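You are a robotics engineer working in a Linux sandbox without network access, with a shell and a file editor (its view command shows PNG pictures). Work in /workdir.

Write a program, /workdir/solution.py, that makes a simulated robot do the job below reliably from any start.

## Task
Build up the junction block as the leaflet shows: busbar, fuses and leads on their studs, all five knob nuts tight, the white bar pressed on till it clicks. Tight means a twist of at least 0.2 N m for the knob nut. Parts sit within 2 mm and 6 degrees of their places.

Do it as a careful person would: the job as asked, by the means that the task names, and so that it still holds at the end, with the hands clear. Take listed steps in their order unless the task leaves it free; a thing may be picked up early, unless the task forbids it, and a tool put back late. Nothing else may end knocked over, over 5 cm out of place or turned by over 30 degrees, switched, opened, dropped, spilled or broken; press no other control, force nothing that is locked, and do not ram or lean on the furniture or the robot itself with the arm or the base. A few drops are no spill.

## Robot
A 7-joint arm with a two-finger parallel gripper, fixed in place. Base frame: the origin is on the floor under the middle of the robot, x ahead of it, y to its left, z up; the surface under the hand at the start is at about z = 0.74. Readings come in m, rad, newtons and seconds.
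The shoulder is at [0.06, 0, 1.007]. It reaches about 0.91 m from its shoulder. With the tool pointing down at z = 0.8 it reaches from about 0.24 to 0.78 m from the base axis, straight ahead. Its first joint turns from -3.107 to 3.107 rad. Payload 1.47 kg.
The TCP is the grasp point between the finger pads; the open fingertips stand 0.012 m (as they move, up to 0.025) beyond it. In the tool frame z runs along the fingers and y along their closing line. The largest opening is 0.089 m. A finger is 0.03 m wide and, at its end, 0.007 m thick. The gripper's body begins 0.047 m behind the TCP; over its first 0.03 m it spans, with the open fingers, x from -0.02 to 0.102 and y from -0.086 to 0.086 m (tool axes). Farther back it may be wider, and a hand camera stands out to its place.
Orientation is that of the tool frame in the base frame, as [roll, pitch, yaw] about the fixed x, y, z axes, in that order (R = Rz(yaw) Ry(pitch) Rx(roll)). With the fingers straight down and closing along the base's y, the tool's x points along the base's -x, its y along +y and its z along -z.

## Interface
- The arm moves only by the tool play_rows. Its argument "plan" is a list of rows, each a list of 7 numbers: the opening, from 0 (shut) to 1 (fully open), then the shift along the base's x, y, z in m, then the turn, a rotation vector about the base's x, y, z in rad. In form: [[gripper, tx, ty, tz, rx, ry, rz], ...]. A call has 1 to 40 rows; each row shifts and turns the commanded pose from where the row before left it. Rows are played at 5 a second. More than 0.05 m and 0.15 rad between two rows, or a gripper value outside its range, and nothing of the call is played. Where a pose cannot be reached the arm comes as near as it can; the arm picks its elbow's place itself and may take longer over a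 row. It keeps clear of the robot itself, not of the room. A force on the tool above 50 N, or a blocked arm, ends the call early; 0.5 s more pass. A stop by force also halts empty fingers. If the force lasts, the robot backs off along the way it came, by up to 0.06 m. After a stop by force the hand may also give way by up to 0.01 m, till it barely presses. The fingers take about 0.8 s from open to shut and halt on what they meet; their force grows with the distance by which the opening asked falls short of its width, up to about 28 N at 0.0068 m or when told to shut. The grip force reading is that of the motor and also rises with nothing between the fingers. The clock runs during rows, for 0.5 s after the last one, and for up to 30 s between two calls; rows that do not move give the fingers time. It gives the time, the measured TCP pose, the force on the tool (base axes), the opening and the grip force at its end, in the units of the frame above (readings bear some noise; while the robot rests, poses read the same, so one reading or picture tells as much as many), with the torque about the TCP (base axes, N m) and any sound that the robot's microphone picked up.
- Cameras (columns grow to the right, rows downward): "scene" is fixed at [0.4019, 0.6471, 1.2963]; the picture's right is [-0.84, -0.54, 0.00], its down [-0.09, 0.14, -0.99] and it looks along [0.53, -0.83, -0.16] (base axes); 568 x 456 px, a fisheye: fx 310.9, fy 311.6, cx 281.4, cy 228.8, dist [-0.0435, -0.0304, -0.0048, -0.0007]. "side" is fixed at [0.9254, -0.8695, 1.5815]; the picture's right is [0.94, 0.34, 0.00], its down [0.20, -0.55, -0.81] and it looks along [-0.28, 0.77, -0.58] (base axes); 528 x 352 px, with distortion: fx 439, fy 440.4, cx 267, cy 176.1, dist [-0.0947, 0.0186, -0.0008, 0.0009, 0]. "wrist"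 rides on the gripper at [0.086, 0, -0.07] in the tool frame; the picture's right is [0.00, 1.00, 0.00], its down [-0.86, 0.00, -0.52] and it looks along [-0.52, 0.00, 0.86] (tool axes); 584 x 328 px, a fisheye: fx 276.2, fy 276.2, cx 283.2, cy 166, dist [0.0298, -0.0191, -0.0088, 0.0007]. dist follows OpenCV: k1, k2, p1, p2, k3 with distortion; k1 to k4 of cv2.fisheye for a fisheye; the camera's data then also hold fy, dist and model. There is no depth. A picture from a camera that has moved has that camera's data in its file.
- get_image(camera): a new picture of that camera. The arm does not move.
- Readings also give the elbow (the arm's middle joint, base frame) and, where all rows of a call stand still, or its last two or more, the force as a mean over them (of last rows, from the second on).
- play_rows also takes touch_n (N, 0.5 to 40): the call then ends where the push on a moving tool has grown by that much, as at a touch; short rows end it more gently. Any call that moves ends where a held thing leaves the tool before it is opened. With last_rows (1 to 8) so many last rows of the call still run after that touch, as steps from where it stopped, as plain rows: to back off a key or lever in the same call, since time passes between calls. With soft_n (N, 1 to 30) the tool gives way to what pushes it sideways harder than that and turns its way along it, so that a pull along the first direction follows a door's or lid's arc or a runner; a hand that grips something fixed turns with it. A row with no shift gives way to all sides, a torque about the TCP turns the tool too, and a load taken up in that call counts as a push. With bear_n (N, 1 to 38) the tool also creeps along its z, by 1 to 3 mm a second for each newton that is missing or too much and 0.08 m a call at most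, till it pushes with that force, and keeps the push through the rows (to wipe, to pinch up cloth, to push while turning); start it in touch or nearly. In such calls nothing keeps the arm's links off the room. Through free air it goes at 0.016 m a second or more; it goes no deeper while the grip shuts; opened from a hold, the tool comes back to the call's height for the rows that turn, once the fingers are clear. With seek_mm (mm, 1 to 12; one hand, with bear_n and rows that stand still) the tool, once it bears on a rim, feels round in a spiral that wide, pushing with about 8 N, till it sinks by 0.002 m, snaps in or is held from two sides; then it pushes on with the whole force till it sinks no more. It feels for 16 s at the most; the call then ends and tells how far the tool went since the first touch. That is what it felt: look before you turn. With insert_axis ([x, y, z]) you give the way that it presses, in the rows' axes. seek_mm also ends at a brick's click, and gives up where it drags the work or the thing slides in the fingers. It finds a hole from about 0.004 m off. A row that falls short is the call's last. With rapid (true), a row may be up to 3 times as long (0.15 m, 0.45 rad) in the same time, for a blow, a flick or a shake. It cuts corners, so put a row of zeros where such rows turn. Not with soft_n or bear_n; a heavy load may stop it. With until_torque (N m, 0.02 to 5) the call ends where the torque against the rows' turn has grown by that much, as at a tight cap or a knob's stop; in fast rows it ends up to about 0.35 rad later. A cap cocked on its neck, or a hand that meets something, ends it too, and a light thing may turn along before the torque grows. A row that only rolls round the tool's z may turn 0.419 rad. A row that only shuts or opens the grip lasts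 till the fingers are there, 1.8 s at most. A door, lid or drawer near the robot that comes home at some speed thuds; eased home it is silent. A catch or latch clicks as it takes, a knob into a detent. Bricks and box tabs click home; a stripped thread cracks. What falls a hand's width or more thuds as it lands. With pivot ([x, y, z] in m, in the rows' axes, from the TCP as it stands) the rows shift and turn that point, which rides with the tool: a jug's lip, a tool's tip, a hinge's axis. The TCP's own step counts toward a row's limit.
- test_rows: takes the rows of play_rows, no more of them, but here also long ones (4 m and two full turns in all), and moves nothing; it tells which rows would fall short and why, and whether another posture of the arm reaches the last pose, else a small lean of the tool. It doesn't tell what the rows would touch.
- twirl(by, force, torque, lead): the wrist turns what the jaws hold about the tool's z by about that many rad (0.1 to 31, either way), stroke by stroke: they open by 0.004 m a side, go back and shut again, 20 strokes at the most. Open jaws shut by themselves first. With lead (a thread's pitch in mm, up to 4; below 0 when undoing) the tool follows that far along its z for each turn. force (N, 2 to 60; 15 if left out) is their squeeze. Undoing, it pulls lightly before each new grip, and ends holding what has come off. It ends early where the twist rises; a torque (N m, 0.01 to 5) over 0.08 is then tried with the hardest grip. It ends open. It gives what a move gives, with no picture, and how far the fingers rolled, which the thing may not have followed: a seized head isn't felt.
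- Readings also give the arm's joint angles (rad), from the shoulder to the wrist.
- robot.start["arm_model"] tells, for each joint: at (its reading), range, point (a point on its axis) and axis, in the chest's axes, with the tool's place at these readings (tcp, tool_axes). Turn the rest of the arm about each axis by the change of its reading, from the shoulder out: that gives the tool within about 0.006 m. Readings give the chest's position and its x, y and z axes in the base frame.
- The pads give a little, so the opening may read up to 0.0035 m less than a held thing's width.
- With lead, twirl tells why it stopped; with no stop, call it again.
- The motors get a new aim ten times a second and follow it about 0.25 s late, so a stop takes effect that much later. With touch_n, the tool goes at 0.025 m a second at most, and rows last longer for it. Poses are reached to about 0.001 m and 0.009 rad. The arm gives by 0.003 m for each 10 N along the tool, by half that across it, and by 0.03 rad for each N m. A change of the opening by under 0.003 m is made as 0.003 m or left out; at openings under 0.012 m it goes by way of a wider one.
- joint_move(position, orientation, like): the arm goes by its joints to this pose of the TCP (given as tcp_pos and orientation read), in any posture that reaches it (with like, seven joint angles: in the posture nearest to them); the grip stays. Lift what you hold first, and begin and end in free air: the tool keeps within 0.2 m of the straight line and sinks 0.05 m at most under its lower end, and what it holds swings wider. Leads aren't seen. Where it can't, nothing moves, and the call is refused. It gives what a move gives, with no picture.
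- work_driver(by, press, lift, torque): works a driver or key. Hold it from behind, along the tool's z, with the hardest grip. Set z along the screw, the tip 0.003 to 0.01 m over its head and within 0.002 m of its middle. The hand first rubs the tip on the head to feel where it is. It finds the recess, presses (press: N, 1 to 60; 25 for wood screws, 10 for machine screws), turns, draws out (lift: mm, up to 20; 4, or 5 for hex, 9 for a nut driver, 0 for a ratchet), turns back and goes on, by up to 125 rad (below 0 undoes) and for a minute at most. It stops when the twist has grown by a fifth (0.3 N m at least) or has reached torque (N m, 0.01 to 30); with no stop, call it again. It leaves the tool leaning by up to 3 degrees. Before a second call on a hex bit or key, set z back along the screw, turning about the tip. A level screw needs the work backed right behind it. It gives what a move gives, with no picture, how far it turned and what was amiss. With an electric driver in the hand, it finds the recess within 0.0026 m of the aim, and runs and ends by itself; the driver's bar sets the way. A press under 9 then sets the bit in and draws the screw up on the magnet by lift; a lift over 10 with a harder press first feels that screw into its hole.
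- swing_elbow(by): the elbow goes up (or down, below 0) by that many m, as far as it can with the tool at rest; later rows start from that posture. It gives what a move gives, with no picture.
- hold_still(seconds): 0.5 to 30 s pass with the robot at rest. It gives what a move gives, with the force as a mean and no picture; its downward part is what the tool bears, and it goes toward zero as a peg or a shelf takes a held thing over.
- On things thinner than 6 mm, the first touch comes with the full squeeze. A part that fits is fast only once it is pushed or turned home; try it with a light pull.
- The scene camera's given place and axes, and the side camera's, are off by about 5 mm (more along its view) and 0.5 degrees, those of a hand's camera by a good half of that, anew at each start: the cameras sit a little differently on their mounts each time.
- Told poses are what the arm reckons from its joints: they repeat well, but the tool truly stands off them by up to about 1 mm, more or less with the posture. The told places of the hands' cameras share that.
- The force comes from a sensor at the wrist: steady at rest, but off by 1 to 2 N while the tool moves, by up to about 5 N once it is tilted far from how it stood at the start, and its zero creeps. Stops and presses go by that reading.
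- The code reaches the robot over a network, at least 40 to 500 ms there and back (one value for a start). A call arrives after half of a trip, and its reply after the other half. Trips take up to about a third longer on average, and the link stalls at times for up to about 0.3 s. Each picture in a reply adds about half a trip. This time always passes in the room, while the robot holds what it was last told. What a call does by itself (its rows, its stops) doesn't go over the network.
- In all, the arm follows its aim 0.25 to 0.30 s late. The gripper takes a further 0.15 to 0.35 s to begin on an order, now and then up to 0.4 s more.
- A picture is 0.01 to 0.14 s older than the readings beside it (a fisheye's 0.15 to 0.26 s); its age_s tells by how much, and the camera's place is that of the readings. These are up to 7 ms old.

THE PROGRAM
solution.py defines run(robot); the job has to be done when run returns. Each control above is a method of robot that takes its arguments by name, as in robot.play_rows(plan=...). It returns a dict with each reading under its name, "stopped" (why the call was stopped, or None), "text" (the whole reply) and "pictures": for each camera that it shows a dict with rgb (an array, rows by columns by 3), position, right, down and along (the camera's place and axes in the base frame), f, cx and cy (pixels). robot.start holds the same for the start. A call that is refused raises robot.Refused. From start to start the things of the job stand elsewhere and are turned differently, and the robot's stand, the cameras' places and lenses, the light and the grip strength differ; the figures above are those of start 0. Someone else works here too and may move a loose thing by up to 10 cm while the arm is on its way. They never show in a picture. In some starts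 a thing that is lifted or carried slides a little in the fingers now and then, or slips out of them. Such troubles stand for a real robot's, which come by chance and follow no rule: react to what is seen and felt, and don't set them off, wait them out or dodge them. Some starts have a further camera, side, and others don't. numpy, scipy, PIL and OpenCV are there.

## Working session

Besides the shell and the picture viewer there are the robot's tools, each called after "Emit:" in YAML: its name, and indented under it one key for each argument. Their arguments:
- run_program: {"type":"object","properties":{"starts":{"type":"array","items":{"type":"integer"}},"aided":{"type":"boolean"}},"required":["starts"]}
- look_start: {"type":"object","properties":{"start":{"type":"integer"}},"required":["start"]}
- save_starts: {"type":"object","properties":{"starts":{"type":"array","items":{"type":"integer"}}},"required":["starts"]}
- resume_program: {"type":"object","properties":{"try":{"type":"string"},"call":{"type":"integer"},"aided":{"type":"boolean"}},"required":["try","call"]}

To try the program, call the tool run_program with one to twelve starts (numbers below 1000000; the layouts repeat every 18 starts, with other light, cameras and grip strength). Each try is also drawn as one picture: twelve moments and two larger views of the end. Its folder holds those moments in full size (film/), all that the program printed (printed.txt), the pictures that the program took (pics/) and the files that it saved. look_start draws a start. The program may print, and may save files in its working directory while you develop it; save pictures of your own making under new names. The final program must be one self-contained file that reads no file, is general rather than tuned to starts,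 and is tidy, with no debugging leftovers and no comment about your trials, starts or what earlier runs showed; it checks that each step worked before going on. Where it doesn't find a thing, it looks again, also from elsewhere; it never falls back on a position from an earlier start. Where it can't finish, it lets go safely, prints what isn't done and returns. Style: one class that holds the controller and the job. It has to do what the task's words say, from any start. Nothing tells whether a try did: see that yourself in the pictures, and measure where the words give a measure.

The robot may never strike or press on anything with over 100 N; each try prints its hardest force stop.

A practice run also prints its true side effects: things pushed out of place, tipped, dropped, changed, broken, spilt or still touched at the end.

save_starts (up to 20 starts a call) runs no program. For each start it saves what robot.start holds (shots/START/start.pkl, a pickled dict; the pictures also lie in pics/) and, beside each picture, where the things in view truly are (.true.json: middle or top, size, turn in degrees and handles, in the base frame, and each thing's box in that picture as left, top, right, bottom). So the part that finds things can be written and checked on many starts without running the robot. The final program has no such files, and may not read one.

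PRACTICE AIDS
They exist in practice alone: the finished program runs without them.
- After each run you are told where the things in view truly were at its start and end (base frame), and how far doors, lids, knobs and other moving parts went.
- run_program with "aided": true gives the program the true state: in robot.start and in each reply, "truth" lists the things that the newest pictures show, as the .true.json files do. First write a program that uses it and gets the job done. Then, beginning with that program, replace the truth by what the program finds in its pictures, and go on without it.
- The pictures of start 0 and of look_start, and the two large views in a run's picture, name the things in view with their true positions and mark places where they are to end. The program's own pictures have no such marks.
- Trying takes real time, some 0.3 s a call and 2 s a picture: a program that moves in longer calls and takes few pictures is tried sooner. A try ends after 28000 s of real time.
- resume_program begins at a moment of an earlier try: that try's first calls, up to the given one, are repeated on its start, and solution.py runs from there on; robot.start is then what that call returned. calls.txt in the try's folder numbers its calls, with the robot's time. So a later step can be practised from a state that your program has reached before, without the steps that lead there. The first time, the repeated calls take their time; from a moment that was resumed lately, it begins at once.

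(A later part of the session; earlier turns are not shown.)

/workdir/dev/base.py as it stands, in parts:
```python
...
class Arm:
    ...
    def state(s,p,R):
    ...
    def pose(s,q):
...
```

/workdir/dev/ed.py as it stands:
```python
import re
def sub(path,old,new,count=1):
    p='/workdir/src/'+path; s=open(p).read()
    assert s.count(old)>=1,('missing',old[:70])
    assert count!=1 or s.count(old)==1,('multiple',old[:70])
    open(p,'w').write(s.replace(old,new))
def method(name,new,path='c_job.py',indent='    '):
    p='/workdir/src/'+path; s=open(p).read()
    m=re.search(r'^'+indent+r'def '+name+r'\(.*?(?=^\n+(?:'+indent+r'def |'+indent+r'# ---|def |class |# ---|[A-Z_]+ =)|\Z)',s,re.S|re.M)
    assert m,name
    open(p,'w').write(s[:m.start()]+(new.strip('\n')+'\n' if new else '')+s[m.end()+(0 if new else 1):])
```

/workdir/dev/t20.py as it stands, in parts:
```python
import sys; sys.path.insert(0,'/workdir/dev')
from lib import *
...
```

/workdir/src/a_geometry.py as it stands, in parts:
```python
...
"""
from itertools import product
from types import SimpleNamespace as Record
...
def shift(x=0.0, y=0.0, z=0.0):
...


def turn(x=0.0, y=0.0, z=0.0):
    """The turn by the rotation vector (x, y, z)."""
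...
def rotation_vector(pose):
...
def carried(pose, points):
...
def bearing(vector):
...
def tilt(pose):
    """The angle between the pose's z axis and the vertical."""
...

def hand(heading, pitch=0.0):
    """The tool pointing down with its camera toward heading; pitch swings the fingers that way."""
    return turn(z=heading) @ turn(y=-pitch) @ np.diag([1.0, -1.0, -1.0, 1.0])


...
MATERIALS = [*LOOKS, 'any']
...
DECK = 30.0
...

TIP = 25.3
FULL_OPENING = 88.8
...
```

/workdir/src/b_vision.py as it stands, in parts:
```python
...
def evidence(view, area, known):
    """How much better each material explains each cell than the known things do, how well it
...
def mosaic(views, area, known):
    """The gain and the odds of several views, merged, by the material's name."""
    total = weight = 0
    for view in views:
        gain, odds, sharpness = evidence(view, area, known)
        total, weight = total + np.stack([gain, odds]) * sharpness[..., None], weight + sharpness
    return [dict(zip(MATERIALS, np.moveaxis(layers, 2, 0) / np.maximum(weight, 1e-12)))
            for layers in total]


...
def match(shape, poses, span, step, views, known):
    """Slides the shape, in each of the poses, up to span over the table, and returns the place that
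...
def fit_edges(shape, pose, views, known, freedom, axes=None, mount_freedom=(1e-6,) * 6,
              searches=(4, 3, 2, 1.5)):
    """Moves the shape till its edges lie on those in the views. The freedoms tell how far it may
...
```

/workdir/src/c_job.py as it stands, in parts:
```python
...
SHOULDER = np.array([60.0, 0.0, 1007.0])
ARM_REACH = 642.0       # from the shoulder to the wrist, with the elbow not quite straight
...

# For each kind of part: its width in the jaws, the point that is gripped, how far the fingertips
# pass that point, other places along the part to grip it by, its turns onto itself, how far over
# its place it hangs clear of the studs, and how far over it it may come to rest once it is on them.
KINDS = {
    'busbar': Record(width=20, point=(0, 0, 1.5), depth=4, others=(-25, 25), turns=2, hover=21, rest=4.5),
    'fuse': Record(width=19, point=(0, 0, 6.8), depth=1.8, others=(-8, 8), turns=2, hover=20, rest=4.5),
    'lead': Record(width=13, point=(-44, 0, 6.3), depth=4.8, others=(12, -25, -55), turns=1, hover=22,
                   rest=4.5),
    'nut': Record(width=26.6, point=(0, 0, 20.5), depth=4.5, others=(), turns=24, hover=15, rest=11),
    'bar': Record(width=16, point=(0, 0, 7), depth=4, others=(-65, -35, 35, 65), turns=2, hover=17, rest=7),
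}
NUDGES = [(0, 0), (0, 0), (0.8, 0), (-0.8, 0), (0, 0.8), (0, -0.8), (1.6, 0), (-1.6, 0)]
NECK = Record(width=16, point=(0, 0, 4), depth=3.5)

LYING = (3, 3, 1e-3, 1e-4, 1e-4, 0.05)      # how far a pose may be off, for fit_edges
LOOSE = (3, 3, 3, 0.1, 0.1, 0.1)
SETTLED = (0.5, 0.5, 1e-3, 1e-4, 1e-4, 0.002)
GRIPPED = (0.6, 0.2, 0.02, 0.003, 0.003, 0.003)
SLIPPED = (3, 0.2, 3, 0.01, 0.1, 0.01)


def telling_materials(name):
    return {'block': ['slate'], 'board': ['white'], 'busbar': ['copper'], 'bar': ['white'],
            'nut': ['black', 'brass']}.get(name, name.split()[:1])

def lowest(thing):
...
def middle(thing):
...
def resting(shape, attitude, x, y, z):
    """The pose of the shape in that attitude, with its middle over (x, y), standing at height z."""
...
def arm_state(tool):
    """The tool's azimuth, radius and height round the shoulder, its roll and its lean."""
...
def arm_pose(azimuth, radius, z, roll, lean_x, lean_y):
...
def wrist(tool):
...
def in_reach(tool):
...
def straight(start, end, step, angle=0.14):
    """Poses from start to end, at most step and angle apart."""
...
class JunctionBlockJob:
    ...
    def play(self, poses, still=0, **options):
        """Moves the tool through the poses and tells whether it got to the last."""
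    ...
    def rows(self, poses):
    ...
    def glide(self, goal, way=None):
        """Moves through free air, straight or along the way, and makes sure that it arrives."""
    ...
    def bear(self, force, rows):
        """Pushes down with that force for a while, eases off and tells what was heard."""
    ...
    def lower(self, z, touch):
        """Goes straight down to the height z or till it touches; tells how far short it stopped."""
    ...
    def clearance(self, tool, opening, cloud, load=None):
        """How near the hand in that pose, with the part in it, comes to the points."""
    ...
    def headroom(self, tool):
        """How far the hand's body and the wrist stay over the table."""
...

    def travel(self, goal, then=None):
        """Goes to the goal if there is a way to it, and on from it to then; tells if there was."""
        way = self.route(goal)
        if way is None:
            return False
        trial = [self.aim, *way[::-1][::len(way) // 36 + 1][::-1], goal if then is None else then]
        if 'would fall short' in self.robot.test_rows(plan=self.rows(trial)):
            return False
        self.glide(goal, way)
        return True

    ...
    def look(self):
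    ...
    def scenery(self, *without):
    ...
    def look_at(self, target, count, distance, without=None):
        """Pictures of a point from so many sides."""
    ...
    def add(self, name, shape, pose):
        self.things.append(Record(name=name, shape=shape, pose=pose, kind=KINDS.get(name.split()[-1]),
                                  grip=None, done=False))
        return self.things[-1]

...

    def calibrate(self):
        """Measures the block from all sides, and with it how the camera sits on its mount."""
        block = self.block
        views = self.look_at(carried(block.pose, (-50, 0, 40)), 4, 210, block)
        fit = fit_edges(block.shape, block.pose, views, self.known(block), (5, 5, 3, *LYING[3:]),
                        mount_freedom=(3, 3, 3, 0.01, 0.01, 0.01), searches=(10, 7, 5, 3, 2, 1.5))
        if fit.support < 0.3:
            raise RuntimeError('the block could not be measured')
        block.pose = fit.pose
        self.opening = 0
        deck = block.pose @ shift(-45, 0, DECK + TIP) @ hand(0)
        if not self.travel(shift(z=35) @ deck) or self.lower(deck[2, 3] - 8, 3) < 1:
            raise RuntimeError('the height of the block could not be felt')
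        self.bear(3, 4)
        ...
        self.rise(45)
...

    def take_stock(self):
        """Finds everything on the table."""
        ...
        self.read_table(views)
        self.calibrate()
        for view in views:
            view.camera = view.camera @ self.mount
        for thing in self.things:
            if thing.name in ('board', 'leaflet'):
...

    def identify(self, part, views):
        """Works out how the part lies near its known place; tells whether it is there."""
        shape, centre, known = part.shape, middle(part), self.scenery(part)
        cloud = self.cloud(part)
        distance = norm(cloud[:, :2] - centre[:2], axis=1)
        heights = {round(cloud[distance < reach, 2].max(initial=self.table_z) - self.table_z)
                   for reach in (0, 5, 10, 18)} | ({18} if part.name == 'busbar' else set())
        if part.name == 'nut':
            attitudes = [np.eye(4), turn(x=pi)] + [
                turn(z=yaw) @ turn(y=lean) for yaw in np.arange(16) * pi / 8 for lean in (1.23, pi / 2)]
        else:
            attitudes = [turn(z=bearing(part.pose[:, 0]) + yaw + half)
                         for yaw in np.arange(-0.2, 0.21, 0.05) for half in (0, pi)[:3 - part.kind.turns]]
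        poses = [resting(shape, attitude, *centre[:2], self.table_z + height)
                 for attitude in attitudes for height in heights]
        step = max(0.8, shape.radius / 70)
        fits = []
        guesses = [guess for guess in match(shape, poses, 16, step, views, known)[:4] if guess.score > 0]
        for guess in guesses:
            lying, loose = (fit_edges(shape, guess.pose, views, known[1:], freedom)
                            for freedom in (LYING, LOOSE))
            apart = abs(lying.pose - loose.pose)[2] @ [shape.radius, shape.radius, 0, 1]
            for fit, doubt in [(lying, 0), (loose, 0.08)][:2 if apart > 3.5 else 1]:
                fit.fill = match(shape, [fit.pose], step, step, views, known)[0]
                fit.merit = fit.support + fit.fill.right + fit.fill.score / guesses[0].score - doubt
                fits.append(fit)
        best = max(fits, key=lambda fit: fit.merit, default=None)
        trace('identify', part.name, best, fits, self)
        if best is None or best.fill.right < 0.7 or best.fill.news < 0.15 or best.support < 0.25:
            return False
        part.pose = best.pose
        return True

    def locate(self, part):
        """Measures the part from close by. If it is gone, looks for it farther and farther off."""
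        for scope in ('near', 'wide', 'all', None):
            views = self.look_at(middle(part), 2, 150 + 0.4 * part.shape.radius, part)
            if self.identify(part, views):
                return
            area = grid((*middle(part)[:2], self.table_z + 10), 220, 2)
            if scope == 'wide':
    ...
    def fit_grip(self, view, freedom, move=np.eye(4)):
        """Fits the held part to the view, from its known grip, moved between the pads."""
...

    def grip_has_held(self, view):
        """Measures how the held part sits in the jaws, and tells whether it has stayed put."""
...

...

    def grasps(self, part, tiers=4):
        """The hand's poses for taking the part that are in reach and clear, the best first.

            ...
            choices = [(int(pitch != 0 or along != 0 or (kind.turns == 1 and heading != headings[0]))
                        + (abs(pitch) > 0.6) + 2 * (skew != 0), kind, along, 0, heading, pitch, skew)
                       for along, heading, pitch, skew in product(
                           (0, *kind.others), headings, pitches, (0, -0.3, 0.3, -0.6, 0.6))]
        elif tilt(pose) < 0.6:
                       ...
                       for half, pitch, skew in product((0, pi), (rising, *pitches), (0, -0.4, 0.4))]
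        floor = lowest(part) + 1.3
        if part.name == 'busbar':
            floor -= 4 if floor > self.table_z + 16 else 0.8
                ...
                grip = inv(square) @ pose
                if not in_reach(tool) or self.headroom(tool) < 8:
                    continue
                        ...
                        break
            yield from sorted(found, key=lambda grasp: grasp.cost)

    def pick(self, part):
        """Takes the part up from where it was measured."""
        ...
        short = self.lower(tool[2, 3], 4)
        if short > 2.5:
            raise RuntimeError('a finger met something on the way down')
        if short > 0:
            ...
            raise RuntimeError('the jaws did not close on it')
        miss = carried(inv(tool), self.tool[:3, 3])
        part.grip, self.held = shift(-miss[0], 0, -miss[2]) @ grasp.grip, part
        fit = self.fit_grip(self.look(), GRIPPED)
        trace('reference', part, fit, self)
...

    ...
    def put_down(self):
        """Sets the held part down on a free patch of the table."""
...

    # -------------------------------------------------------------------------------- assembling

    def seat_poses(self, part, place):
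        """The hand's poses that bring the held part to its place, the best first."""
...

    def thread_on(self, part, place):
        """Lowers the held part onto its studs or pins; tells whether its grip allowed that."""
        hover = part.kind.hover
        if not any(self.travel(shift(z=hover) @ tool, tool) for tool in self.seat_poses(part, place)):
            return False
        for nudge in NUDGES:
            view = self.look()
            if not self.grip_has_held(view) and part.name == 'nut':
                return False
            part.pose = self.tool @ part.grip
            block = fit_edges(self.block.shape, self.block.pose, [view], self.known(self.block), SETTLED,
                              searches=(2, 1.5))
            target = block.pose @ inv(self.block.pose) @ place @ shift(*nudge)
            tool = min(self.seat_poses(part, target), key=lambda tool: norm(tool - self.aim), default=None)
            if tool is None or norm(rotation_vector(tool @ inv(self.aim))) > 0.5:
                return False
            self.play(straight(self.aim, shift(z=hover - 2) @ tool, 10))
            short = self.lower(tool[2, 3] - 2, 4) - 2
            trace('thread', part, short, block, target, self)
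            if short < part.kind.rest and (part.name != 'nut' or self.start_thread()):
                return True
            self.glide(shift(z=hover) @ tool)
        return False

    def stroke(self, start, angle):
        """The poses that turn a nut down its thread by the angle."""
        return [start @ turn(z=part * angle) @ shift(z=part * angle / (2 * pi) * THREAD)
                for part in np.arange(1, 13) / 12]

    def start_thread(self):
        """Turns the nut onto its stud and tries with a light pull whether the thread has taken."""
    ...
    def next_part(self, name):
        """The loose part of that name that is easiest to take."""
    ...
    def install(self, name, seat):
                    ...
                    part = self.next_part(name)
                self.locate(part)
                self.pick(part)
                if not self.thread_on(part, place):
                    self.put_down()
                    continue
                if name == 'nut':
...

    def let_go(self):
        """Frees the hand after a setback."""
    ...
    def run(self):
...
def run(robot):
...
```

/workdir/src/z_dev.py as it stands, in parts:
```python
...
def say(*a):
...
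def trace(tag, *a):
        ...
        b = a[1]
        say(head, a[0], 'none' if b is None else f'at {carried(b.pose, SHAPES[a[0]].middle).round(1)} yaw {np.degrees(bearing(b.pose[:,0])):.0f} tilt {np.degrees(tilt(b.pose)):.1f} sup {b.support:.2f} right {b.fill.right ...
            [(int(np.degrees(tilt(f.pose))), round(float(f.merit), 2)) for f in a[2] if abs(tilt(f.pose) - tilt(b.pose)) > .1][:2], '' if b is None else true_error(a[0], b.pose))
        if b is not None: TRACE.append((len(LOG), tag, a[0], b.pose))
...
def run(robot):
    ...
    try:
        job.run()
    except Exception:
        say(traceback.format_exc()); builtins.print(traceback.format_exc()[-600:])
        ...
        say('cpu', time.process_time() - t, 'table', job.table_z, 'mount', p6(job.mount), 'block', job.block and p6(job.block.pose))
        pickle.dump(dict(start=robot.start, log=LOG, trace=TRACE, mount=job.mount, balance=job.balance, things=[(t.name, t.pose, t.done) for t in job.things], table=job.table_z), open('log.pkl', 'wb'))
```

```bash
cd /workdir && cat > /tmp/e1.py <<'E'
import sys; sys.path.insert(0,'/workdir/dev')
from ed import *
sub('a_geometry.py','TIP = 25.3','TIP = 24.5')
sub('a_geometry.py','from itertools import product','from itertools import islice, product')
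sub('a_geometry.py','''def hand(heading''','''def list_angle(pose):
    """How far the pose is rolled about its own x axis from upright."""
    return np.arctan2(pose[2, 1], pose[2, 2])


def hand(heading''')
sub('b_vision.py','''    total = weight = 0
    for view in views:
        gain, odds, sharpness = evidence(view, area, known)
        total, weight = total + np.stack([gain, odds]) * sharpness[..., None], weight + sharpness
''','''    total, weight = np.zeros((2, area.count, area.count, len(MATERIALS)), np.float32), 0
    for view in views:
        gain, odds, sharpness = evidence(view, area, known)
        total, weight = total + np.stack([gain, odds]) * sharpness[..., None], weight + sharpness
''')
s=open('/workdir/src/c_job.py').read()
a=s.index('# For each kind of part:'); b=s.index('LYING = ')
s=s[:a]+'''# For each kind of part:
#   width, height: its size between the jaws when it lies upright and on its side
#   point, depth: the point that is gripped, and how far the fingertips pass it
#   others: further places along the part to grip it by
#   turns: the number of its turns onto itself about the vertical
#   lists: the rolls about its length at which it can lie
#   hover: how far over its place it hangs clear of the studs
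#   rest: how far over its place it may come to rest once it is on them
KINDS = {
    'busbar': Record(width=20, height=3, point=(0, 0, 1.5), depth=4, others=(-25, 25), turns=2,
                     lists=(0,), hover=21, rest=5.5),
    'fuse': Record(width=19, height=13.6, point=(0, 0, 6.8), depth=1.8, others=(-8, 8), turns=2,
                   lists=(0, pi / 2, -pi / 2, pi), hover=20, rest=5.5),
    'lead': Record(width=13, height=13, point=(-44, 0, 6.3), depth=4.8, others=(12, -25, -55), turns=1,
                   lists=(0, 2.11, -2.11), hover=22, rest=4.5),
    'nut': Record(width=26.6, height=26.6, point=(0, 0, 20.5), depth=4.5, others=(), turns=24,
                  hover=16, rest=12),
    'bar': Record(width=16, height=14, point=(0, 0, 7), depth=4, others=(-65, -35, 35, 65), turns=2,
                  lists=(0, pi / 2), hover=18, rest=8),
}
NECK = Record(width=16, height=16, point=(0, 0, 4), depth=3.5)
NUDGES = [(0, 0), (0, 0), (0.9, 0), (-0.9, 0), (0, 0.9), (0, -0.9)]

'''+s[b:]
open('/workdir/src/c_job.py','w').write(s)
sub('c_job.py','SLIPPED = (3, 0.2, 3, 0.01, 0.1, 0.01)','SLIPPED = (0.1, 0.2, 3, 0.003, 0.06, 0.003)')
method('route','''
    def routes(self, goal):
        """Ways to the goal, up, round the shoulder and down, that keep clear of everything."""
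        start, end, cloud = arm_state(self.aim), arm_state(goal), self.cloud()
        if start[3] * self.reply['joint angles'][6] > 1:
            start[3] -= np.sign(start[3]) * 2 * pi
        opening = max(self.opening, self.width)

        def leg(a, b, fineness=1):
            d = b - a
            count = int(np.ceil(fineness * max(norm([d[0] * max(a[1], b[1]), d[1], d[2]]) / 40,
                                               (abs(d[0] + d[3]) + norm(d[4:]) * (1 + abs(d[0]))) / 0.14)))
            return [arm_pose(*a + d * (i + 1) / count) for i in range(count)]

        def is_free(tool):
            loads = [Record(pose=tool @ self.held.grip, shape=self.held.shape)] if self.held else []
            return (norm(wrist(tool) - SHOULDER) < ARM_REACH + 3 and self.headroom(tool) > 40
                    and carried(tool, (0, 0, TIP))[2] > self.table_z + 42
                    and all(lowest(load) > self.table_z + 38 for load in loads)
                    and self.clearance(tool, opening, cloud, self.held) > 7)

        for radius, rise in product((900, 520, 420), (0, 15, 30, 50, 80, 120, 170, 230)):
            floor = min(start[2], end[2]) + rise
            stops = [[state[0], r, max(state[2], floor), *state[3:]] for state, r in (
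                (start, start[1]), (start, min(start[1], radius)),
                (end, min(end[1], radius)), (end, end[1]))]
            stops = np.array([start, *stops, end])
            if is_free(arm_pose(*stops[1])) and all(
                    is_free(tool) for a, b in zip(stops[1:4], stops[2:5]) for tool in leg(a, b, 2)):
                yield [tool for a, b in zip(stops, stops[1:]) for tool in leg(a, b)] or [goal]
''')
method('travel','''
    def travel(self, goal, then=None):
        """Goes to the goal if there is a way to it, and on from it to then; tells if there was."""
        for way in islice(self.routes(goal), 3):
            trial = [self.aim, *way[::-1][::len(way) // 36 + 1][::-1], goal if then is None else then]
            if 'would fall short' not in self.robot.test_rows(plan=self.rows(trial)):
                self.glide(goal, way)
                return True
        return False
''')
sub('c_job.py','grip=None, done=False))','grip=None, misses=[], done=False))')
method('calibrate','''
    def calibrate(self, overview):
        """Measures the block from all sides, and with it how the camera sits on its mount."""
        block = self.block
        views = overview + self.look_at(carried(block.pose, (-50, 0, 40)), 4, 210, block)

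        def adjust(freedom, searches):
            fit = fit_edges(block.shape, block.pose, views, self.known(block), freedom,
                            mount_freedom=MOUNT, searches=searches)
            if fit.support < 0.3:
                raise RuntimeError('the block could not be measured')
            block.pose, self.mount = fit.pose, self.mount @ fit.mount
            for view in views:
                view.camera = view.camera @ fit.mount

        adjust((5, 5, 3, *LYING[3:]), (10, 7, 5, 3, 2, 1.5))
        self.opening = 0
        deck = block.pose @ shift(-45, 0, DECK + TIP) @ hand(0)
        if not self.travel(shift(z=35) @ deck) or self.lower(deck[2, 3] - 8, 3) < 1:
            raise RuntimeError('the height of the block could not be felt')
        self.bear(3, 4)
        self.table_z = self.tool[2, 3] - TIP - DECK
        self.rise(45)
        for thing in self.scenery():
            thing.pose[2, 3] = self.table_z
        adjust(LYING, (6, 4, 3, 2, 1.5))
''')
sub('c_job.py','''        self.calibrate()
        for view in views:
            view.camera = view.camera @ self.mount
''','''        self.calibrate(views)
''')
sub('c_job.py','SETTLED = (','MOUNT = (3, 3, 3, 0.005, 0.005, 0.005)\nSETTLED = (')
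method('identify','''
    def identify(self, part, views):
        """Works out how the part lies near its known place; tells whether it is there."""
        shape, known, cloud = part.shape, self.scenery(part), self.cloud(part)
        distance = norm(cloud[:, :2] - middle(part)[:2], axis=1)
        heights = {round(cloud[distance < reach, 2].max(initial=self.table_z) - self.table_z)
                   for reach in (0, 5, 10, 18)} | ({18} if part.name == 'busbar' else set())
        step = max(0.8, shape.radius / 70)

        def guess(attitudes, near, span):
            poses = [resting(shape, attitude, *carried(near, shape.middle)[:2], self.table_z + height)
                     for attitude in attitudes for height in heights]
            return [found for found in match(shape, poses, span, step, views, known)[:1] if found.score > 0]

        def spun(attitude, count):
            return [turn(z=yaw) @ attitude for yaw in np.arange(count) * 2 * pi / count]

        if part.name == 'nut':
            trials = [(found, freedom) for lean, count in ((0, 1), (pi, 1), (1.23, 16), (pi / 2, 16))
                      for found in guess(spun(turn(y=lean), count), part.pose, 16)
                      for freedom in (LYING, LOOSE)]
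        else:
            headings = spun(turn(z=bearing(part.pose[:, 0])), 64)[:64 // part.kind.turns]
            slopes = [((0,), LYING)]
            if distance.min(initial=1e3) < shape.radius:
                slopes += [((-0.4, -0.2, 0, 0.2, 0.4), LOOSE)]
            trials = [(found, freedom) for rough in guess(headings, part.pose, 16)
                      for roll, (pitches, freedom) in product(part.kind.lists, slopes)
                      for found in guess([turn(z=yaw) @ rough.pose @ turn(y=pitch) @ turn(x=roll)
                                          for yaw in (-0.04, 0, 0.04) for pitch in pitches], rough.pose, 8)]
        fits = []
        for found, freedom in trials:
            fit = fit_edges(shape, found.pose, views, known[1:], freedom)
            apart = abs(fit.pose - found.pose)[2] @ [shape.radius, shape.radius, 0, 1]
            if freedom is LYING or apart > 3.5 or abs(found.pose[2, 0]) > 0.1:
                fit.fill = match(shape, [fit.pose], step, step, views, known)[0]
                fit.merit = (fit.support + fit.fill.right - 0.08 * (freedom is LOOSE)
                             + fit.fill.score / max(found.score for found, _ in trials))
                fits.append(fit)
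        best = max(fits, key=lambda fit: fit.merit, default=None)
        trace('identify', part.name, best, fits, self)
        if best is None or best.fill.right < 0.7 or best.fill.news < 0.15 or best.support < 0.25:
            return False
        part.pose = best.pose
        return True
''')
method('grip_has_held','''
    def check_grip(self, view):
        """Measures anew how the held part sits in the jaws, in case it has slid."""
        part = self.held
        firm = self.fit_grip(view, FIRM)
        pitches = (0,) if part.name == 'nut' else (-0.08, 0, 0.08)
        freedom = (*FIRM[:2], 3, FIRM[3], 0.06 if any(pitches) else FIRM[4], FIRM[5])
        loose = max((self.fit_grip(view, freedom, shift(z=z) @ turn(y=pitch))
                     for z, pitch in product((0, 3, 6), pitches)), key=lambda fit: fit.support)
        trace('inspect', part, firm, loose, 0, self)
        if loose.support > firm.support + 0.04:
            part.grip = inv(self.tool) @ loose.pose
''')
sub('c_job.py','SLIPPED = (0.1, 0.2, 3, 0.003, 0.06, 0.003)','FIRM = (0.1, 0.2, 0.02, 0.003, 0.003, 0.003)')
sub('c_job.py','''(0, -0.3, 0.3, -0.6, 0.6))]''','''(0, -0.3, 0.3, -0.6, 0.6, -0.9, 0.9))]''')
sub('c_job.py','''                        + (abs(pitch) > 0.6) + 2 * (skew != 0), kind, along, 0, heading, pitch, skew)''','''                        + (abs(pitch) > 0.6) + int(np.ceil(abs(skew) / 0.6)) * 2,
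                        kind, along, 0, heading, pitch, skew)''')
sub('c_job.py','def grasps(self, part, tiers=4)','def grasps(self, part, tiers=7)')
s=open('/workdir/src/c_job.py').read()
a=s.index("                if not in_reach(tool) or self.headroom(tool) < 8:"); b=s.index("            yield from sorted(found")
s=s[:a]+'''                if (not in_reach(tool) or self.headroom(tool) < 8
                        or any(norm((tool - miss) * [30, 30, 30, 1]) < 15 for miss in part.misses)):
                    continue
                width = hold.height if abs(np.sin(list_angle(pose))) > 0.9 else hold.width
                swung = Record(shape=part.shape, grip=grip) if skew else None
                for opening in np.arange(width + 12, FULL_OPENING, 6) if skew else (width + 12, width + 6):
                    if skew and self.clearance(tool, opening, skin) < 4:
                        continue
                    room = self.clearance(tool, opening, cloud, swung)
                    if room > 1.2:
                        cost = (max(6 - room, 0) + 3 * (opening < width + 12) + 3 * abs(pitch)
                                + 10 * abs(skew) + abs(along) / 30
                                + 0.3 * abs(arm_state(tool)[3] - 0.7 * arm_state(self.aim)[3]))
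                        found.append(Record(tool=tool, grip=grip, opening=opening, width=width, cost=cost))
                    if room > 1.2 or skew:
                        break
'''+s[b:]
open('/workdir/src/c_job.py','w').write(s)
sub('c_job.py','''        floor = lowest(part) + 1.3
''','''        skin, floor = carried(pose, part.shape.skin), lowest(part) + 1.3
''')
sub('c_job.py','''        if short > 2.5:
            raise RuntimeError('a finger met''','''        part.misses.append(tool)
        if short > 2.5:
            raise RuntimeError('a finger met''')
sub('c_job.py','''        miss = carried(inv(tool), self.tool[:3, 3])
        part.grip, self.held = shift(-miss[0], 0, -miss[2]) @ grasp.grip, part
''','''        off = carried(inv(tool), self.tool[:3, 3])
        part.grip, part.misses, self.held = shift(-off[0], 0, -off[2]) @ grasp.grip, [], part
''')
method('thread_on','''
    def thread_on(self, part, place):
        """Lowers the held part onto its studs or pins; tells whether its grip allowed that."""
        hover, rest = part.kind.hover, part.kind.rest
        if not any(self.travel(shift(z=hover) @ tool, tool) for tool in self.seat_poses(part, place)):
            return False
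        for nudge in NUDGES if part.name == 'nut' else NUDGES[:2]:
            view = self.look()
            self.check_grip(view)
            part.pose = self.tool @ part.grip
            block = fit_edges(self.block.shape, self.block.pose, [view], self.known(self.block), SETTLED,
                              searches=(2, 1.5))
            target = block.pose @ inv(self.block.pose) @ place @ shift(*nudge)
            tool = min(self.seat_poses(part, target), key=lambda tool: norm(tool - self.aim), default=None)
            if tool is None or norm(rotation_vector(tool @ inv(self.aim))) > 0.5:
                return False
            self.play(straight(self.aim, shift(z=hover - 2) @ tool, 10))
            short = self.lower(tool[2, 3] - 2, 3) - 2
            trace('thread', part, short, block, target, self)
            if short > rest and part.name != 'nut':
                self.play([], still=6, bear_n=3, seek_mm=3)
                self.aim, short = self.tool, self.tool[2, 3] - tool[2, 3]
                trace('thread', part, short, block, target, self)
            if short < rest and (part.name != 'nut' or self.start_thread()):
                return True
            self.glide(shift(z=hover) @ tool)
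        return False
''')
sub('c_job.py','''    # -------------------------------------------------------------------------------- assembling
''','''    def tip_over(self, part):
        """Rolls a part that lies on its side or back on toward upright, with a stroke of the shut
        fingers over its top; tells whether there was room for that."""
        roll, cloud, is_round = list_angle(part.pose), self.cloud(part), part.kind is KINDS['lead']
        width, height = (part.kind.width, part.kind.height)[::-1 if abs(np.sin(roll)) > 0.9 else 1]
        x, y, _ = carried(part.pose, np.add(part.kind.point, (-50 * is_round, 0, 0)))
        offset, length = (-4, 22) if is_round else (width / 2 + 11, 20)
        start = (shift(x, y, self.table_z + height + TIP)
                 @ turn(z=bearing(part.pose[:, 0]) + np.sign(roll) * pi / 2) @ shift(offset))
        self.opening = 0
        for heading in (0, pi) if lowest(part) < self.table_z + 2 else ():
            tool, end = start @ hand(heading), start @ shift(length) @ hand(heading)
            load = Record(shape=part.shape, grip=inv(tool) @ part.pose)
            if (in_reach(tool) and in_reach(end) and self.clearance(tool, 0, cloud, load) > 3
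                    and self.clearance(shift(z=-height) @ end, 0, cloud, load) > 3
                    and self.travel(shift(z=35) @ tool, end)):
                short = self.lower(tool[2, 3] - 4, 2)
                self.play(straight(self.aim, shift(*(end - tool)[:3, 3]) @ self.aim, 1.2), bear_n=2)
                trace('tip', short, self.tool[2, 3] - tool[2, 3], self)
                self.aim = shift(z=self.tool[2, 3] - self.aim[2, 3]) @ self.aim
                self.rise(45)
                part.pose = shift(*0.7 * (end - tool)[:3, 3]) @ part.pose
                return True
        return False

    # -------------------------------------------------------------------------------- assembling
''')
sub('c_job.py','''                self.locate(part)
                self.pick(part)
''','''                self.locate(part)
                if name != 'nut' and abs(list_angle(part.pose)) > 1 and self.tip_over(part):
                    continue
                self.pick(part)
''')
sub('z_dev.py',"        job.run()\n","        script(job) if 'script' in globals() else job.run()\n")
sub('z_dev.py',"tilt {np.degrees(tilt(b.pose)):.1f} sup","tilt {np.degrees(tilt(b.pose)):.1f} list {np.degrees(list_angle(b.pose)):.0f} sup")
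sub('z_dev.py',"for f in a[2] if abs(tilt(f.pose) - tilt(b.pose)) > .1][:2]","for f in sorted(a[2], key=lambda f: -f.merit)][:3]")
E
python /tmp/e1.py && cat > dev/mk.sh <<'E'
#!/bin/bash
cat /workdir/src/[a-z]_*.py ${1:+/workdir/dev/tests/$1.py} > /workdir/solution.py && python -m py_compile /workdir/solution.py && wc -l /workdir/solution.py
mkdir -p /workdir/old && cp /workdir/solution.py /workdir/old/$(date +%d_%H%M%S).py
E
mkdir -p dev/tests && cat > dev/tests/tip.py <<'E'


def script(J):
    J.take_stock()
    for name, n in (('blue fuse', 4), ('yellow lead', 3), ('bar', 3)):
        part = J.next_part(name)
        try:
            J.locate(part); J.pick(part); J.put_down()
            for k in range(n):
                J.locate(part)
                if abs(list_angle(part.pose)) < 0.1: part.pose = part.pose @ turn(x=-0.001)
                say('tip_over', J.tip_over(part))
            J.locate(part)
        except RuntimeError as e:
            say('ERR', e); J.let_go()
E
dev/mk.sh tip
```

```text
1439 /workdir/solution.py
```

Emit:
run_program:
  starts: [16]
  aided: true

```text
start 16: the program ran to its end; ended at 351 s after 214 calls; force stops 0; side effects: none; picture: runs/015_start16/film.png
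truly, at the start (base frame, m): copper busbar middle [0.655, 0.175, 0.759], turned -52.0 degrees; yellow strip fuse middle [0.393, 0.177, 0.747], turned 128.0 degrees; blue strip fuse middle [0.333, 0.261, 0.747], turned -179.0 degrees; red battery lead middle [0.19, 0.509, 0.746], turned 141.0 degrees; yellow battery lead middle [0.309, 0.662, 0.746], turned 5.0 degrees; blue battery lead middle [0.152, 0.68, 0.746], turned 150.0 degrees; knob nut middle [0.685, 0.261, 0.754], turned 91.0 degrees; knob nut middle [0.574, 0.027, 0.754], turned 155.0 degrees; knob nut middle [0.578, 0.361, 0.762], turned 121.0 degrees; knob nut middle [0.554, 0.475, 0.754], turned 163.0 degrees; knob nut middle [0.633, 0.404, 0.754], turned 129.0 degrees; white clamp bar middle [0.229, 0.406, 0.747], turned -105.0 degrees
truly, at the end (base frame, m): copper busbar middle [0.655, 0.175, 0.759], turned -52.0 degrees; yellow strip fuse middle [0.393, 0.177, 0.747], turned 128.0 degrees; blue strip fuse middle [0.35, 0.255, 0.747], turned 169.0 degrees; red battery lead middle [0.19, 0.509, 0.746], turned 141.0 degrees; yellow battery lead middle [0.389, 0.544, 0.746], turned -13.0 degrees; blue battery lead middle [0.152, 0.68, 0.746], turned 150.0 degrees; knob nut middle [0.685, 0.261, 0.754], turned 91.0 degrees; knob nut middle [0.574, 0.027, 0.754], turned 155.0 degrees; knob nut middle [0.578, 0.361, 0.762], turned 121.0 degrees; knob nut middle [0.554, 0.475, 0.754], turned 163.0 degrees; knob nut middle [0.633, 0.404, 0.754], turned 129.0 degrees; white clamp bar middle [0.244, 0.449, 0.747], turned -113.0 degrees; leaflet middle [0.673, 0.58, 0.873], turned -51.0 degrees
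```

```bash
cd /workdir && grep -v "hover\|gripped\|reference" runs/015_start16/trace.txt | cut -c1-220
```

```text
#45 t=80 identify blue fuse at [333.8 261.2 746.8] yaw 91 tilt 0.0 list -0 sup 0.70 right 0.83 news 0.80 [(0, 2.53), (179, 1.89), (90, 1.71)] TRUE [-0.8 -0.2  0.2] tilt 0
#56 t=96 down short 5.7 F=[-0.4  0.5  0.4] Tz=0.00 w=19.2 [  0.74 380.03 769.    -2.5   -0.     0.  ]
#64 t=105 identify blue fuse at [340.8 256.5 746.8] yaw 79 tilt 0.0 list 0 sup 0.70 right 0.84 news 0.83 [(0, 2.53), (179, 1.81), (89, 1.8)] TRUE [-0.8 -0.5  0.2] tilt 0
#68 t=118 tip 4.3 -6.1 F=[-0.3  0.  -0.1] Tz=0.00 w=0.0
tip_over True
#75 t=126 identify blue fuse at [346.1 255.9 746.8] yaw 79 tilt 0.0 list 0 sup 0.62 right 0.83 news 0.80 [(0, 2.45), (179, 1.88), (90, 1.72)] TRUE [-1.1 -0.9  0.2] tilt 0
#79 t=137 tip 4.2 -9.0 F=[0.  0.3 0. ] Tz=0.01 w=0.0
tip_over True
#86 t=145 identify blue fuse at [348.9 255.1 746.8] yaw 79 tilt 0.0 list -0 sup 0.66 right 0.83 news 0.80 [(0, 2.49), (179, 1.81), (90, 1.72)] TRUE [-0.9 -0.1  0.2] tilt 0
#90 t=156 tip 4.5 -9.0 F=[-0.2  0.4  0.1] Tz=0.00 w=0.0
tip_over True
#97 t=169 identify blue fuse at [351.3 255.1 746.8] yaw 79 tilt 0.0 list -0 sup 0.64 right 0.82 news 0.80 [(0, 2.45), (179, 1.85), (89, 1.54)] TRUE [-1.3 -0.1  0.2] tilt 0
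tip_over False
#103 t=176 identify blue fuse at [351.4 255.2 746.8] yaw 79 tilt 0.0 list 0 sup 0.71 right 0.84 news 0.82 [(0, 2.53), (179, 1.84), (90, 1.8)] TRUE [-1.4 -0.2  0.2] tilt 0
#109 t=186 identify yellow lead at [310.  662.8 746.5] yaw 95 tilt 0.0 list 0 sup 0.55 right 0.85 news 0.78 [(0, 2.44), (120, 2.32), (120, 2.3)] TRUE [-1.  -0.8 -0.5] tilt 0
#120 t=202 down short 5.7 F=[0.  0.2 0.2] Tz=0.01 w=12.9 [  1.09 619.96 766.3    0.25  -0.     0.  ]
#128 t=211 identify yellow lead at [349.5 555.1 746.5] yaw 77 tilt 0.0 list -0 sup 0.60 right 0.84 news 0.77 [(0, 2.51), (120, 2.31), (120, 2.24)] TRUE [-1.5 -0.1 -0.5] tilt 0
#132 t=222 tip 3.8 -0.1 F=[-0.8  1.2  2.3] Tz=0.00 w=0.0
tip_over True
#139 t=230 identify yellow lead at [368.6 546.2 746.5] yaw 77 tilt 0.0 list 0 sup 0.54 right 0.80 news 0.71 [(0, 2.35), (120, 2.29), (120, 2.23)] TRUE [-0.6  2.8 -0.5] tilt 0
#143 t=242 tip 3.8 -0.2 F=[-0.5 -0.1  2.9] Tz=0.02 w=0.0
tip_over True
#150 t=249 identify yellow lead at [390.  542.6 746.5] yaw 77 tilt 0.0 list 0 sup 0.48 right 0.82 news 0.74 [(0, 2.33), (1, 2.29), (120, 2.28)] TRUE [-1.   1.4 -0.5] tilt 0
tip_over False
#156 t=257 identify yellow lead at [389.6 541.4 746.5] yaw 77 tilt 0.0 list -0 sup 0.56 right 0.80 news 0.71 [(0, 2.35), (120, 2.3), (117, 2.24)] TRUE [-0.6  2.6 -0.5] tilt 0
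#162 t=266 identify bar at [229.8 406.1 747. ] yaw 75 tilt 0.0 list -0 sup 0.56 right 0.88 news 0.82 [(0, 2.43), (2, 2.42), (89, 2.31)] TRUE [-0.8 -0.1  0. ] tilt 0
#173 t=282 down short 6.1 F=[-0.1  0.1  0.2] Tz=0.02 w=15.9 [  1.16 484.77 767.4   -0.     0.    -0.  ]
#181 t=291 identify bar at [253.7 444.2 747. ] yaw 67 tilt 0.0 list 0 sup 0.65 right 0.89 news 0.85 [(0, 2.53), (3, 2.52), (90, 2.4)] TRUE [-0.7 -0.2  0. ] tilt 0
#185 t=305 tip 3.9 -9.6 F=[-0.4  0.  -0.1] Tz=0.01 w=0.0
tip_over True
#192 t=313 identify bar at [255.7 442.8 745.3] yaw 67 tilt 2.4 list 2 sup 0.72 right 0.95 news 0.92 [(2, 2.59), (0, 2.45), (90, 2.32)] TRUE [-0.7  0.2  1.7] tilt 0
#196 t=324 tip 3.8 -0.2 F=[0.4 0.1 0. ] Tz=0.01 w=0.0
tip_over True
#203 t=332 identify bar at [244.5 449.5 745.9] yaw 67 tilt 4.3 list -4 sup 0.72 right 0.96 news 0.94 [(4, 2.61), (0, 2.53), (90, 2.39)] TRUE [-1.5 -0.5  1.1] tilt 0
#207 t=343 tip 4.0 -8.6 F=[ 0.1  0.2 -0.1] Tz=0.01 w=0.0
tip_over True
#214 t=351 identify bar at [244.4 448.8 744.6] yaw 67 tilt 2.0 list 2 sup 0.65 right 0.95 news 0.92 [(1, 2.51), (0, 2.38), (90, 2.27)] TRUE [-0.4  0.2  2.4] tilt 0
cpu 49.502061154 table 740.0 mount [-1.1 -0.2 -0.9 | [-0.1 -0.  -0.2]] block [492.6 421.6 740.0 | [-0. -0. 45.]]
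```

```bash
cd /workdir && cat > dev/tests/env.py <<'E'


def script(J):
    J.opening = 15
    base = shift(330, 560, 0)
    def at(lean, z): return shift(z=740 + z) @ base @ hand(1.1) @ turn(x=lean) @ shift(z=-TIP)
    J.glide(shift(z=40) @ J.aim)
    for lean in (0.6, 0.8, 0.9, 1.0, 1.1, 1.2):
        J.glide(at(lean, 90)); 
        J.glide(at(lean, 55)); short = J.lower(at(lean, 0)[2, 3], 3)
        z = carried(J.tool, (0, 0, TIP))[2] - 740
        say('lean', np.degrees(lean).round(), 'tip height', z.round(1), 'finger corner', (14.5 * np.sin(lean)).round(1), J.reply['ft_torque'], J.reply['joint angles'], J.reply['stopped'])
        J.rise(50)
E
python - <<'E'
import sys; sys.path.insert(0,'/workdir/dev')
from ed import *
sub('z_dev.py',"table=job.table_z), open","table=job.table_z, state={k: getattr(job, k) for k in ('things', 'table', 'block', 'mount', 'balance', 'table_z')}), open")
E
sed -i 's/base = shift(330, 560, 0)/base = shift(330, 690, 0)/' dev/tests/env.py; dev/mk.sh env
```

```text
1437 /workdir/solution.py
```

Emit:
resume_program:
  try: "015_start16"
  call: 214
  aided: true

```text
start 16: the program ran to its end; ended at 357 s after 2 calls; force stops 0; side effects: none; picture: runs/016_start16/film.png
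truly, at the start (base frame, m): copper busbar middle [0.655, 0.175, 0.759], turned -52.0 degrees; yellow strip fuse middle [0.393, 0.177, 0.747], turned 128.0 degrees; blue strip fuse middle [0.333, 0.261, 0.747], turned -179.0 degrees; red battery lead middle [0.19, 0.509, 0.746], turned 141.0 degrees; yellow battery lead middle [0.309, 0.662, 0.746], turned 5.0 degrees; blue battery lead middle [0.152, 0.68, 0.746], turned 150.0 degrees; knob nut middle [0.685, 0.261, 0.754], turned 91.0 degrees; knob nut middle [0.574, 0.027, 0.754], turned 155.0 degrees; knob nut middle [0.578, 0.361, 0.762], turned 121.0 degrees; knob nut middle [0.554, 0.475, 0.754], turned 163.0 degrees; knob nut middle [0.633, 0.404, 0.754], turned 129.0 degrees; white clamp bar middle [0.229, 0.406, 0.747], turned -105.0 degrees
truly, at the end (base frame, m): copper busbar middle [0.655, 0.175, 0.759], turned -52.0 degrees; yellow strip fuse middle [0.393, 0.177, 0.747], turned 128.0 degrees; blue strip fuse middle [0.35, 0.255, 0.747], turned 169.0 degrees; red battery lead middle [0.19, 0.509, 0.746], turned 141.0 degrees; yellow battery lead middle [0.389, 0.544, 0.746], turned -13.0 degrees; blue battery lead middle [0.152, 0.68, 0.746], turned 150.0 degrees; knob nut middle [0.685, 0.261, 0.754], turned 91.0 degrees; knob nut middle [0.574, 0.027, 0.754], turned 155.0 degrees; knob nut middle [0.578, 0.361, 0.762], turned 121.0 degrees; knob nut middle [0.554, 0.475, 0.754], turned 163.0 degrees; knob nut middle [0.633, 0.404, 0.754], turned 129.0 degrees; white clamp bar middle [0.244, 0.449, 0.747], turned -113.0 degrees; parts bin middle [0.258, 0.979, 0.79], turned -47.0 degrees; leaflet middle [0.673, 0.58, 0.873], turned -51.0 degrees
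Traceback (most recent call last):
  File "solution.py", line 1419, in run
    script(job) if 'script' in globals() else job.run()
    ~~~~~~^^^^^
  File "solution.py", line 1433, in script
    J.glide(at(lean, 90));
    ~~~~~~~^^^^^^^^^^^^^^
  File "solution.py", line 646, in glide
    raise RuntimeError(f'a move ended early ({self.reply["stopped"] or "out of reach"})')
RuntimeError: a move ended early (out of reach)
```

```bash
cd /workdir && cat > dev/tests/env.py <<'E'


def script(J):
    J.opening = 15
    base = shift(540, -450, 0)
    def at(lean, z): return shift(z=740 + z) @ base @ hand(-0.75) @ turn(x=lean) @ shift(z=-TIP)
    s = 1 if at(1, 0)[1, 3] > at(-1, 0)[1, 3] else -1
    J.travel(at(0, 120))
    for lean in (0.6, 0.8, 0.9, 1.0, 1.1, 1.2):
        J.glide(at(s * lean, 90))
        J.glide(at(s * lean, 55)); short = J.lower(at(s * lean, 0)[2, 3], 3)
        z = carried(J.tool, (0, 0, TIP))[2] - 740
        say('lean', np.degrees(lean).round(), 'tip height', z.round(1), 'finger corner', (14.5 * np.sin(lean)).round(1), J.reply['ft_torque'], J.reply['joint angles'], (J.reply['stopped'] or '')[:50])
        J.rise(50)
E
dev/mk.sh env
```

```text
1438 /workdir/solution.py
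```

Emit:
run_program:
  starts: [6]
  aided: true

```text
start 6: the program ran to its end; ended at 50 s after 26 calls; force stops 0; side effects: none; picture: runs/017_start6/film.png
truly, at the start (base frame, m): copper busbar middle [0.546, -0.252, 0.759], turned -96.0 degrees; yellow strip fuse middle [0.354, -0.177, 0.747], turned 79.0 degrees; blue strip fuse middle [0.461, -0.51, 0.747], turned 42.0 degrees; red battery lead middle [0.498, 0.44, 0.746], turned 98.0 degrees; yellow battery lead middle [0.406, 0.155, 0.746], turned 154.0 degrees; blue battery lead middle [0.463, 0.335, 0.746], turned 84.0 degrees; knob nut middle [0.629, -0.16, 0.754], turned -132.0 degrees; knob nut middle [0.653, -0.064, 0.754], turned 130.0 degrees; knob nut middle [0.306, -0.362, 0.754], turned -172.0 degrees; knob nut middle [0.653, -0.26, 0.754], turned 81.0 degrees; knob nut middle [0.368, -0.088, 0.754], turned -73.0 degrees; white clamp bar middle [0.654, 0.169, 0.747], turned 85.0 degrees; green strip fuse middle [0.4, -0.28, 0.747], turned -90.0 degrees; nut board middle [0.52, -0.249, 0.749], turned -96.0 degrees
truly, at the end (base frame, m): copper busbar middle [0.546, -0.252, 0.759], turned -96.0 degrees; yellow strip fuse middle [0.354, -0.177, 0.747], turned 79.0 degrees; blue strip fuse middle [0.461, -0.51, 0.747], turned 42.0 degrees; red battery lead middle [0.498, 0.44, 0.746], turned 98.0 degrees; yellow battery lead middle [0.406, 0.155, 0.746], turned 154.0 degrees; blue battery lead middle [0.463, 0.335, 0.746], turned 84.0 degrees; knob nut middle [0.629, -0.16, 0.754], turned -132.0 degrees; knob nut middle [0.653, -0.064, 0.754], turned 130.0 degrees; knob nut middle [0.306, -0.362, 0.754], turned -172.0 degrees; knob nut middle [0.653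, -0.26, 0.754], turned 81.0 degrees; knob nut middle [0.368, -0.088, 0.754], turned -73.0 degrees; white clamp bar middle [0.654, 0.169, 0.747], turned 85.0 degrees; nut board middle [0.52, -0.249, 0.749], turned -96.0 degrees; green strip fuse middle [0.4, -0.28, 0.747], turned -90.0 degrees; cable tie bundle middle [0.82, -0.58, 0.77], turned 6.0 degrees; tape roll middle [0.89, -0.43, 0.749], turned -90.0 degrees
```

```bash
cd /workdir && cat runs/017_start6/trace.txt | cut -c1-220
```

```text
lean 34.0 tip height 8.5 finger corner 8.2 [-0.07, 0.07, -0.02] [-0.384, 1.028, -0.278, 1.161, -0.387, 1.134, 0.401] stopped in row 13: the force on the tool changed b
lean 46.0 tip height 10.9 finger corner 10.4 [-0.02, 0.04, -0.02] [-0.295, 1.14, -0.354, 1.047, -0.473, 1.251, 0.475] stopped in row 11: the force on the tool changed b
lean 52.0 tip height 12.7 finger corner 11.4 [-0.01, 0.07, -0.04] [-0.264, 1.208, -0.391, 0.972, -0.501, 1.321, 0.492] stopped in row 11: the force on the tool changed b
lean 57.0 tip height 14.6 finger corner 12.2 [0.04, 0.02, 0.03] [-0.237, 1.293, -0.431, 0.874, -0.529, 1.401, 0.506] stopped in row 10: the force on the tool changed b
lean 63.0 tip height 23.0 finger corner 12.9 [0.02, 0.02, -0.06] [-0.223, 1.377, -0.469, 0.759, -0.553, 1.492, 0.497] stopped in row 8: the force on the tool changed by
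lean 69.0 tip height 31.4 finger corner 13.5 [-0.01, 0.01, -0.03] [-0.223, 1.478, -0.513, 0.611, -0.576, 1.59, 0.48] stopped in row 7: the force on the tool changed by
cpu 0.10200118200000008 table 740.0 mount [0.0 0.0 0.0 | [0. 0. 0.]] block None
```

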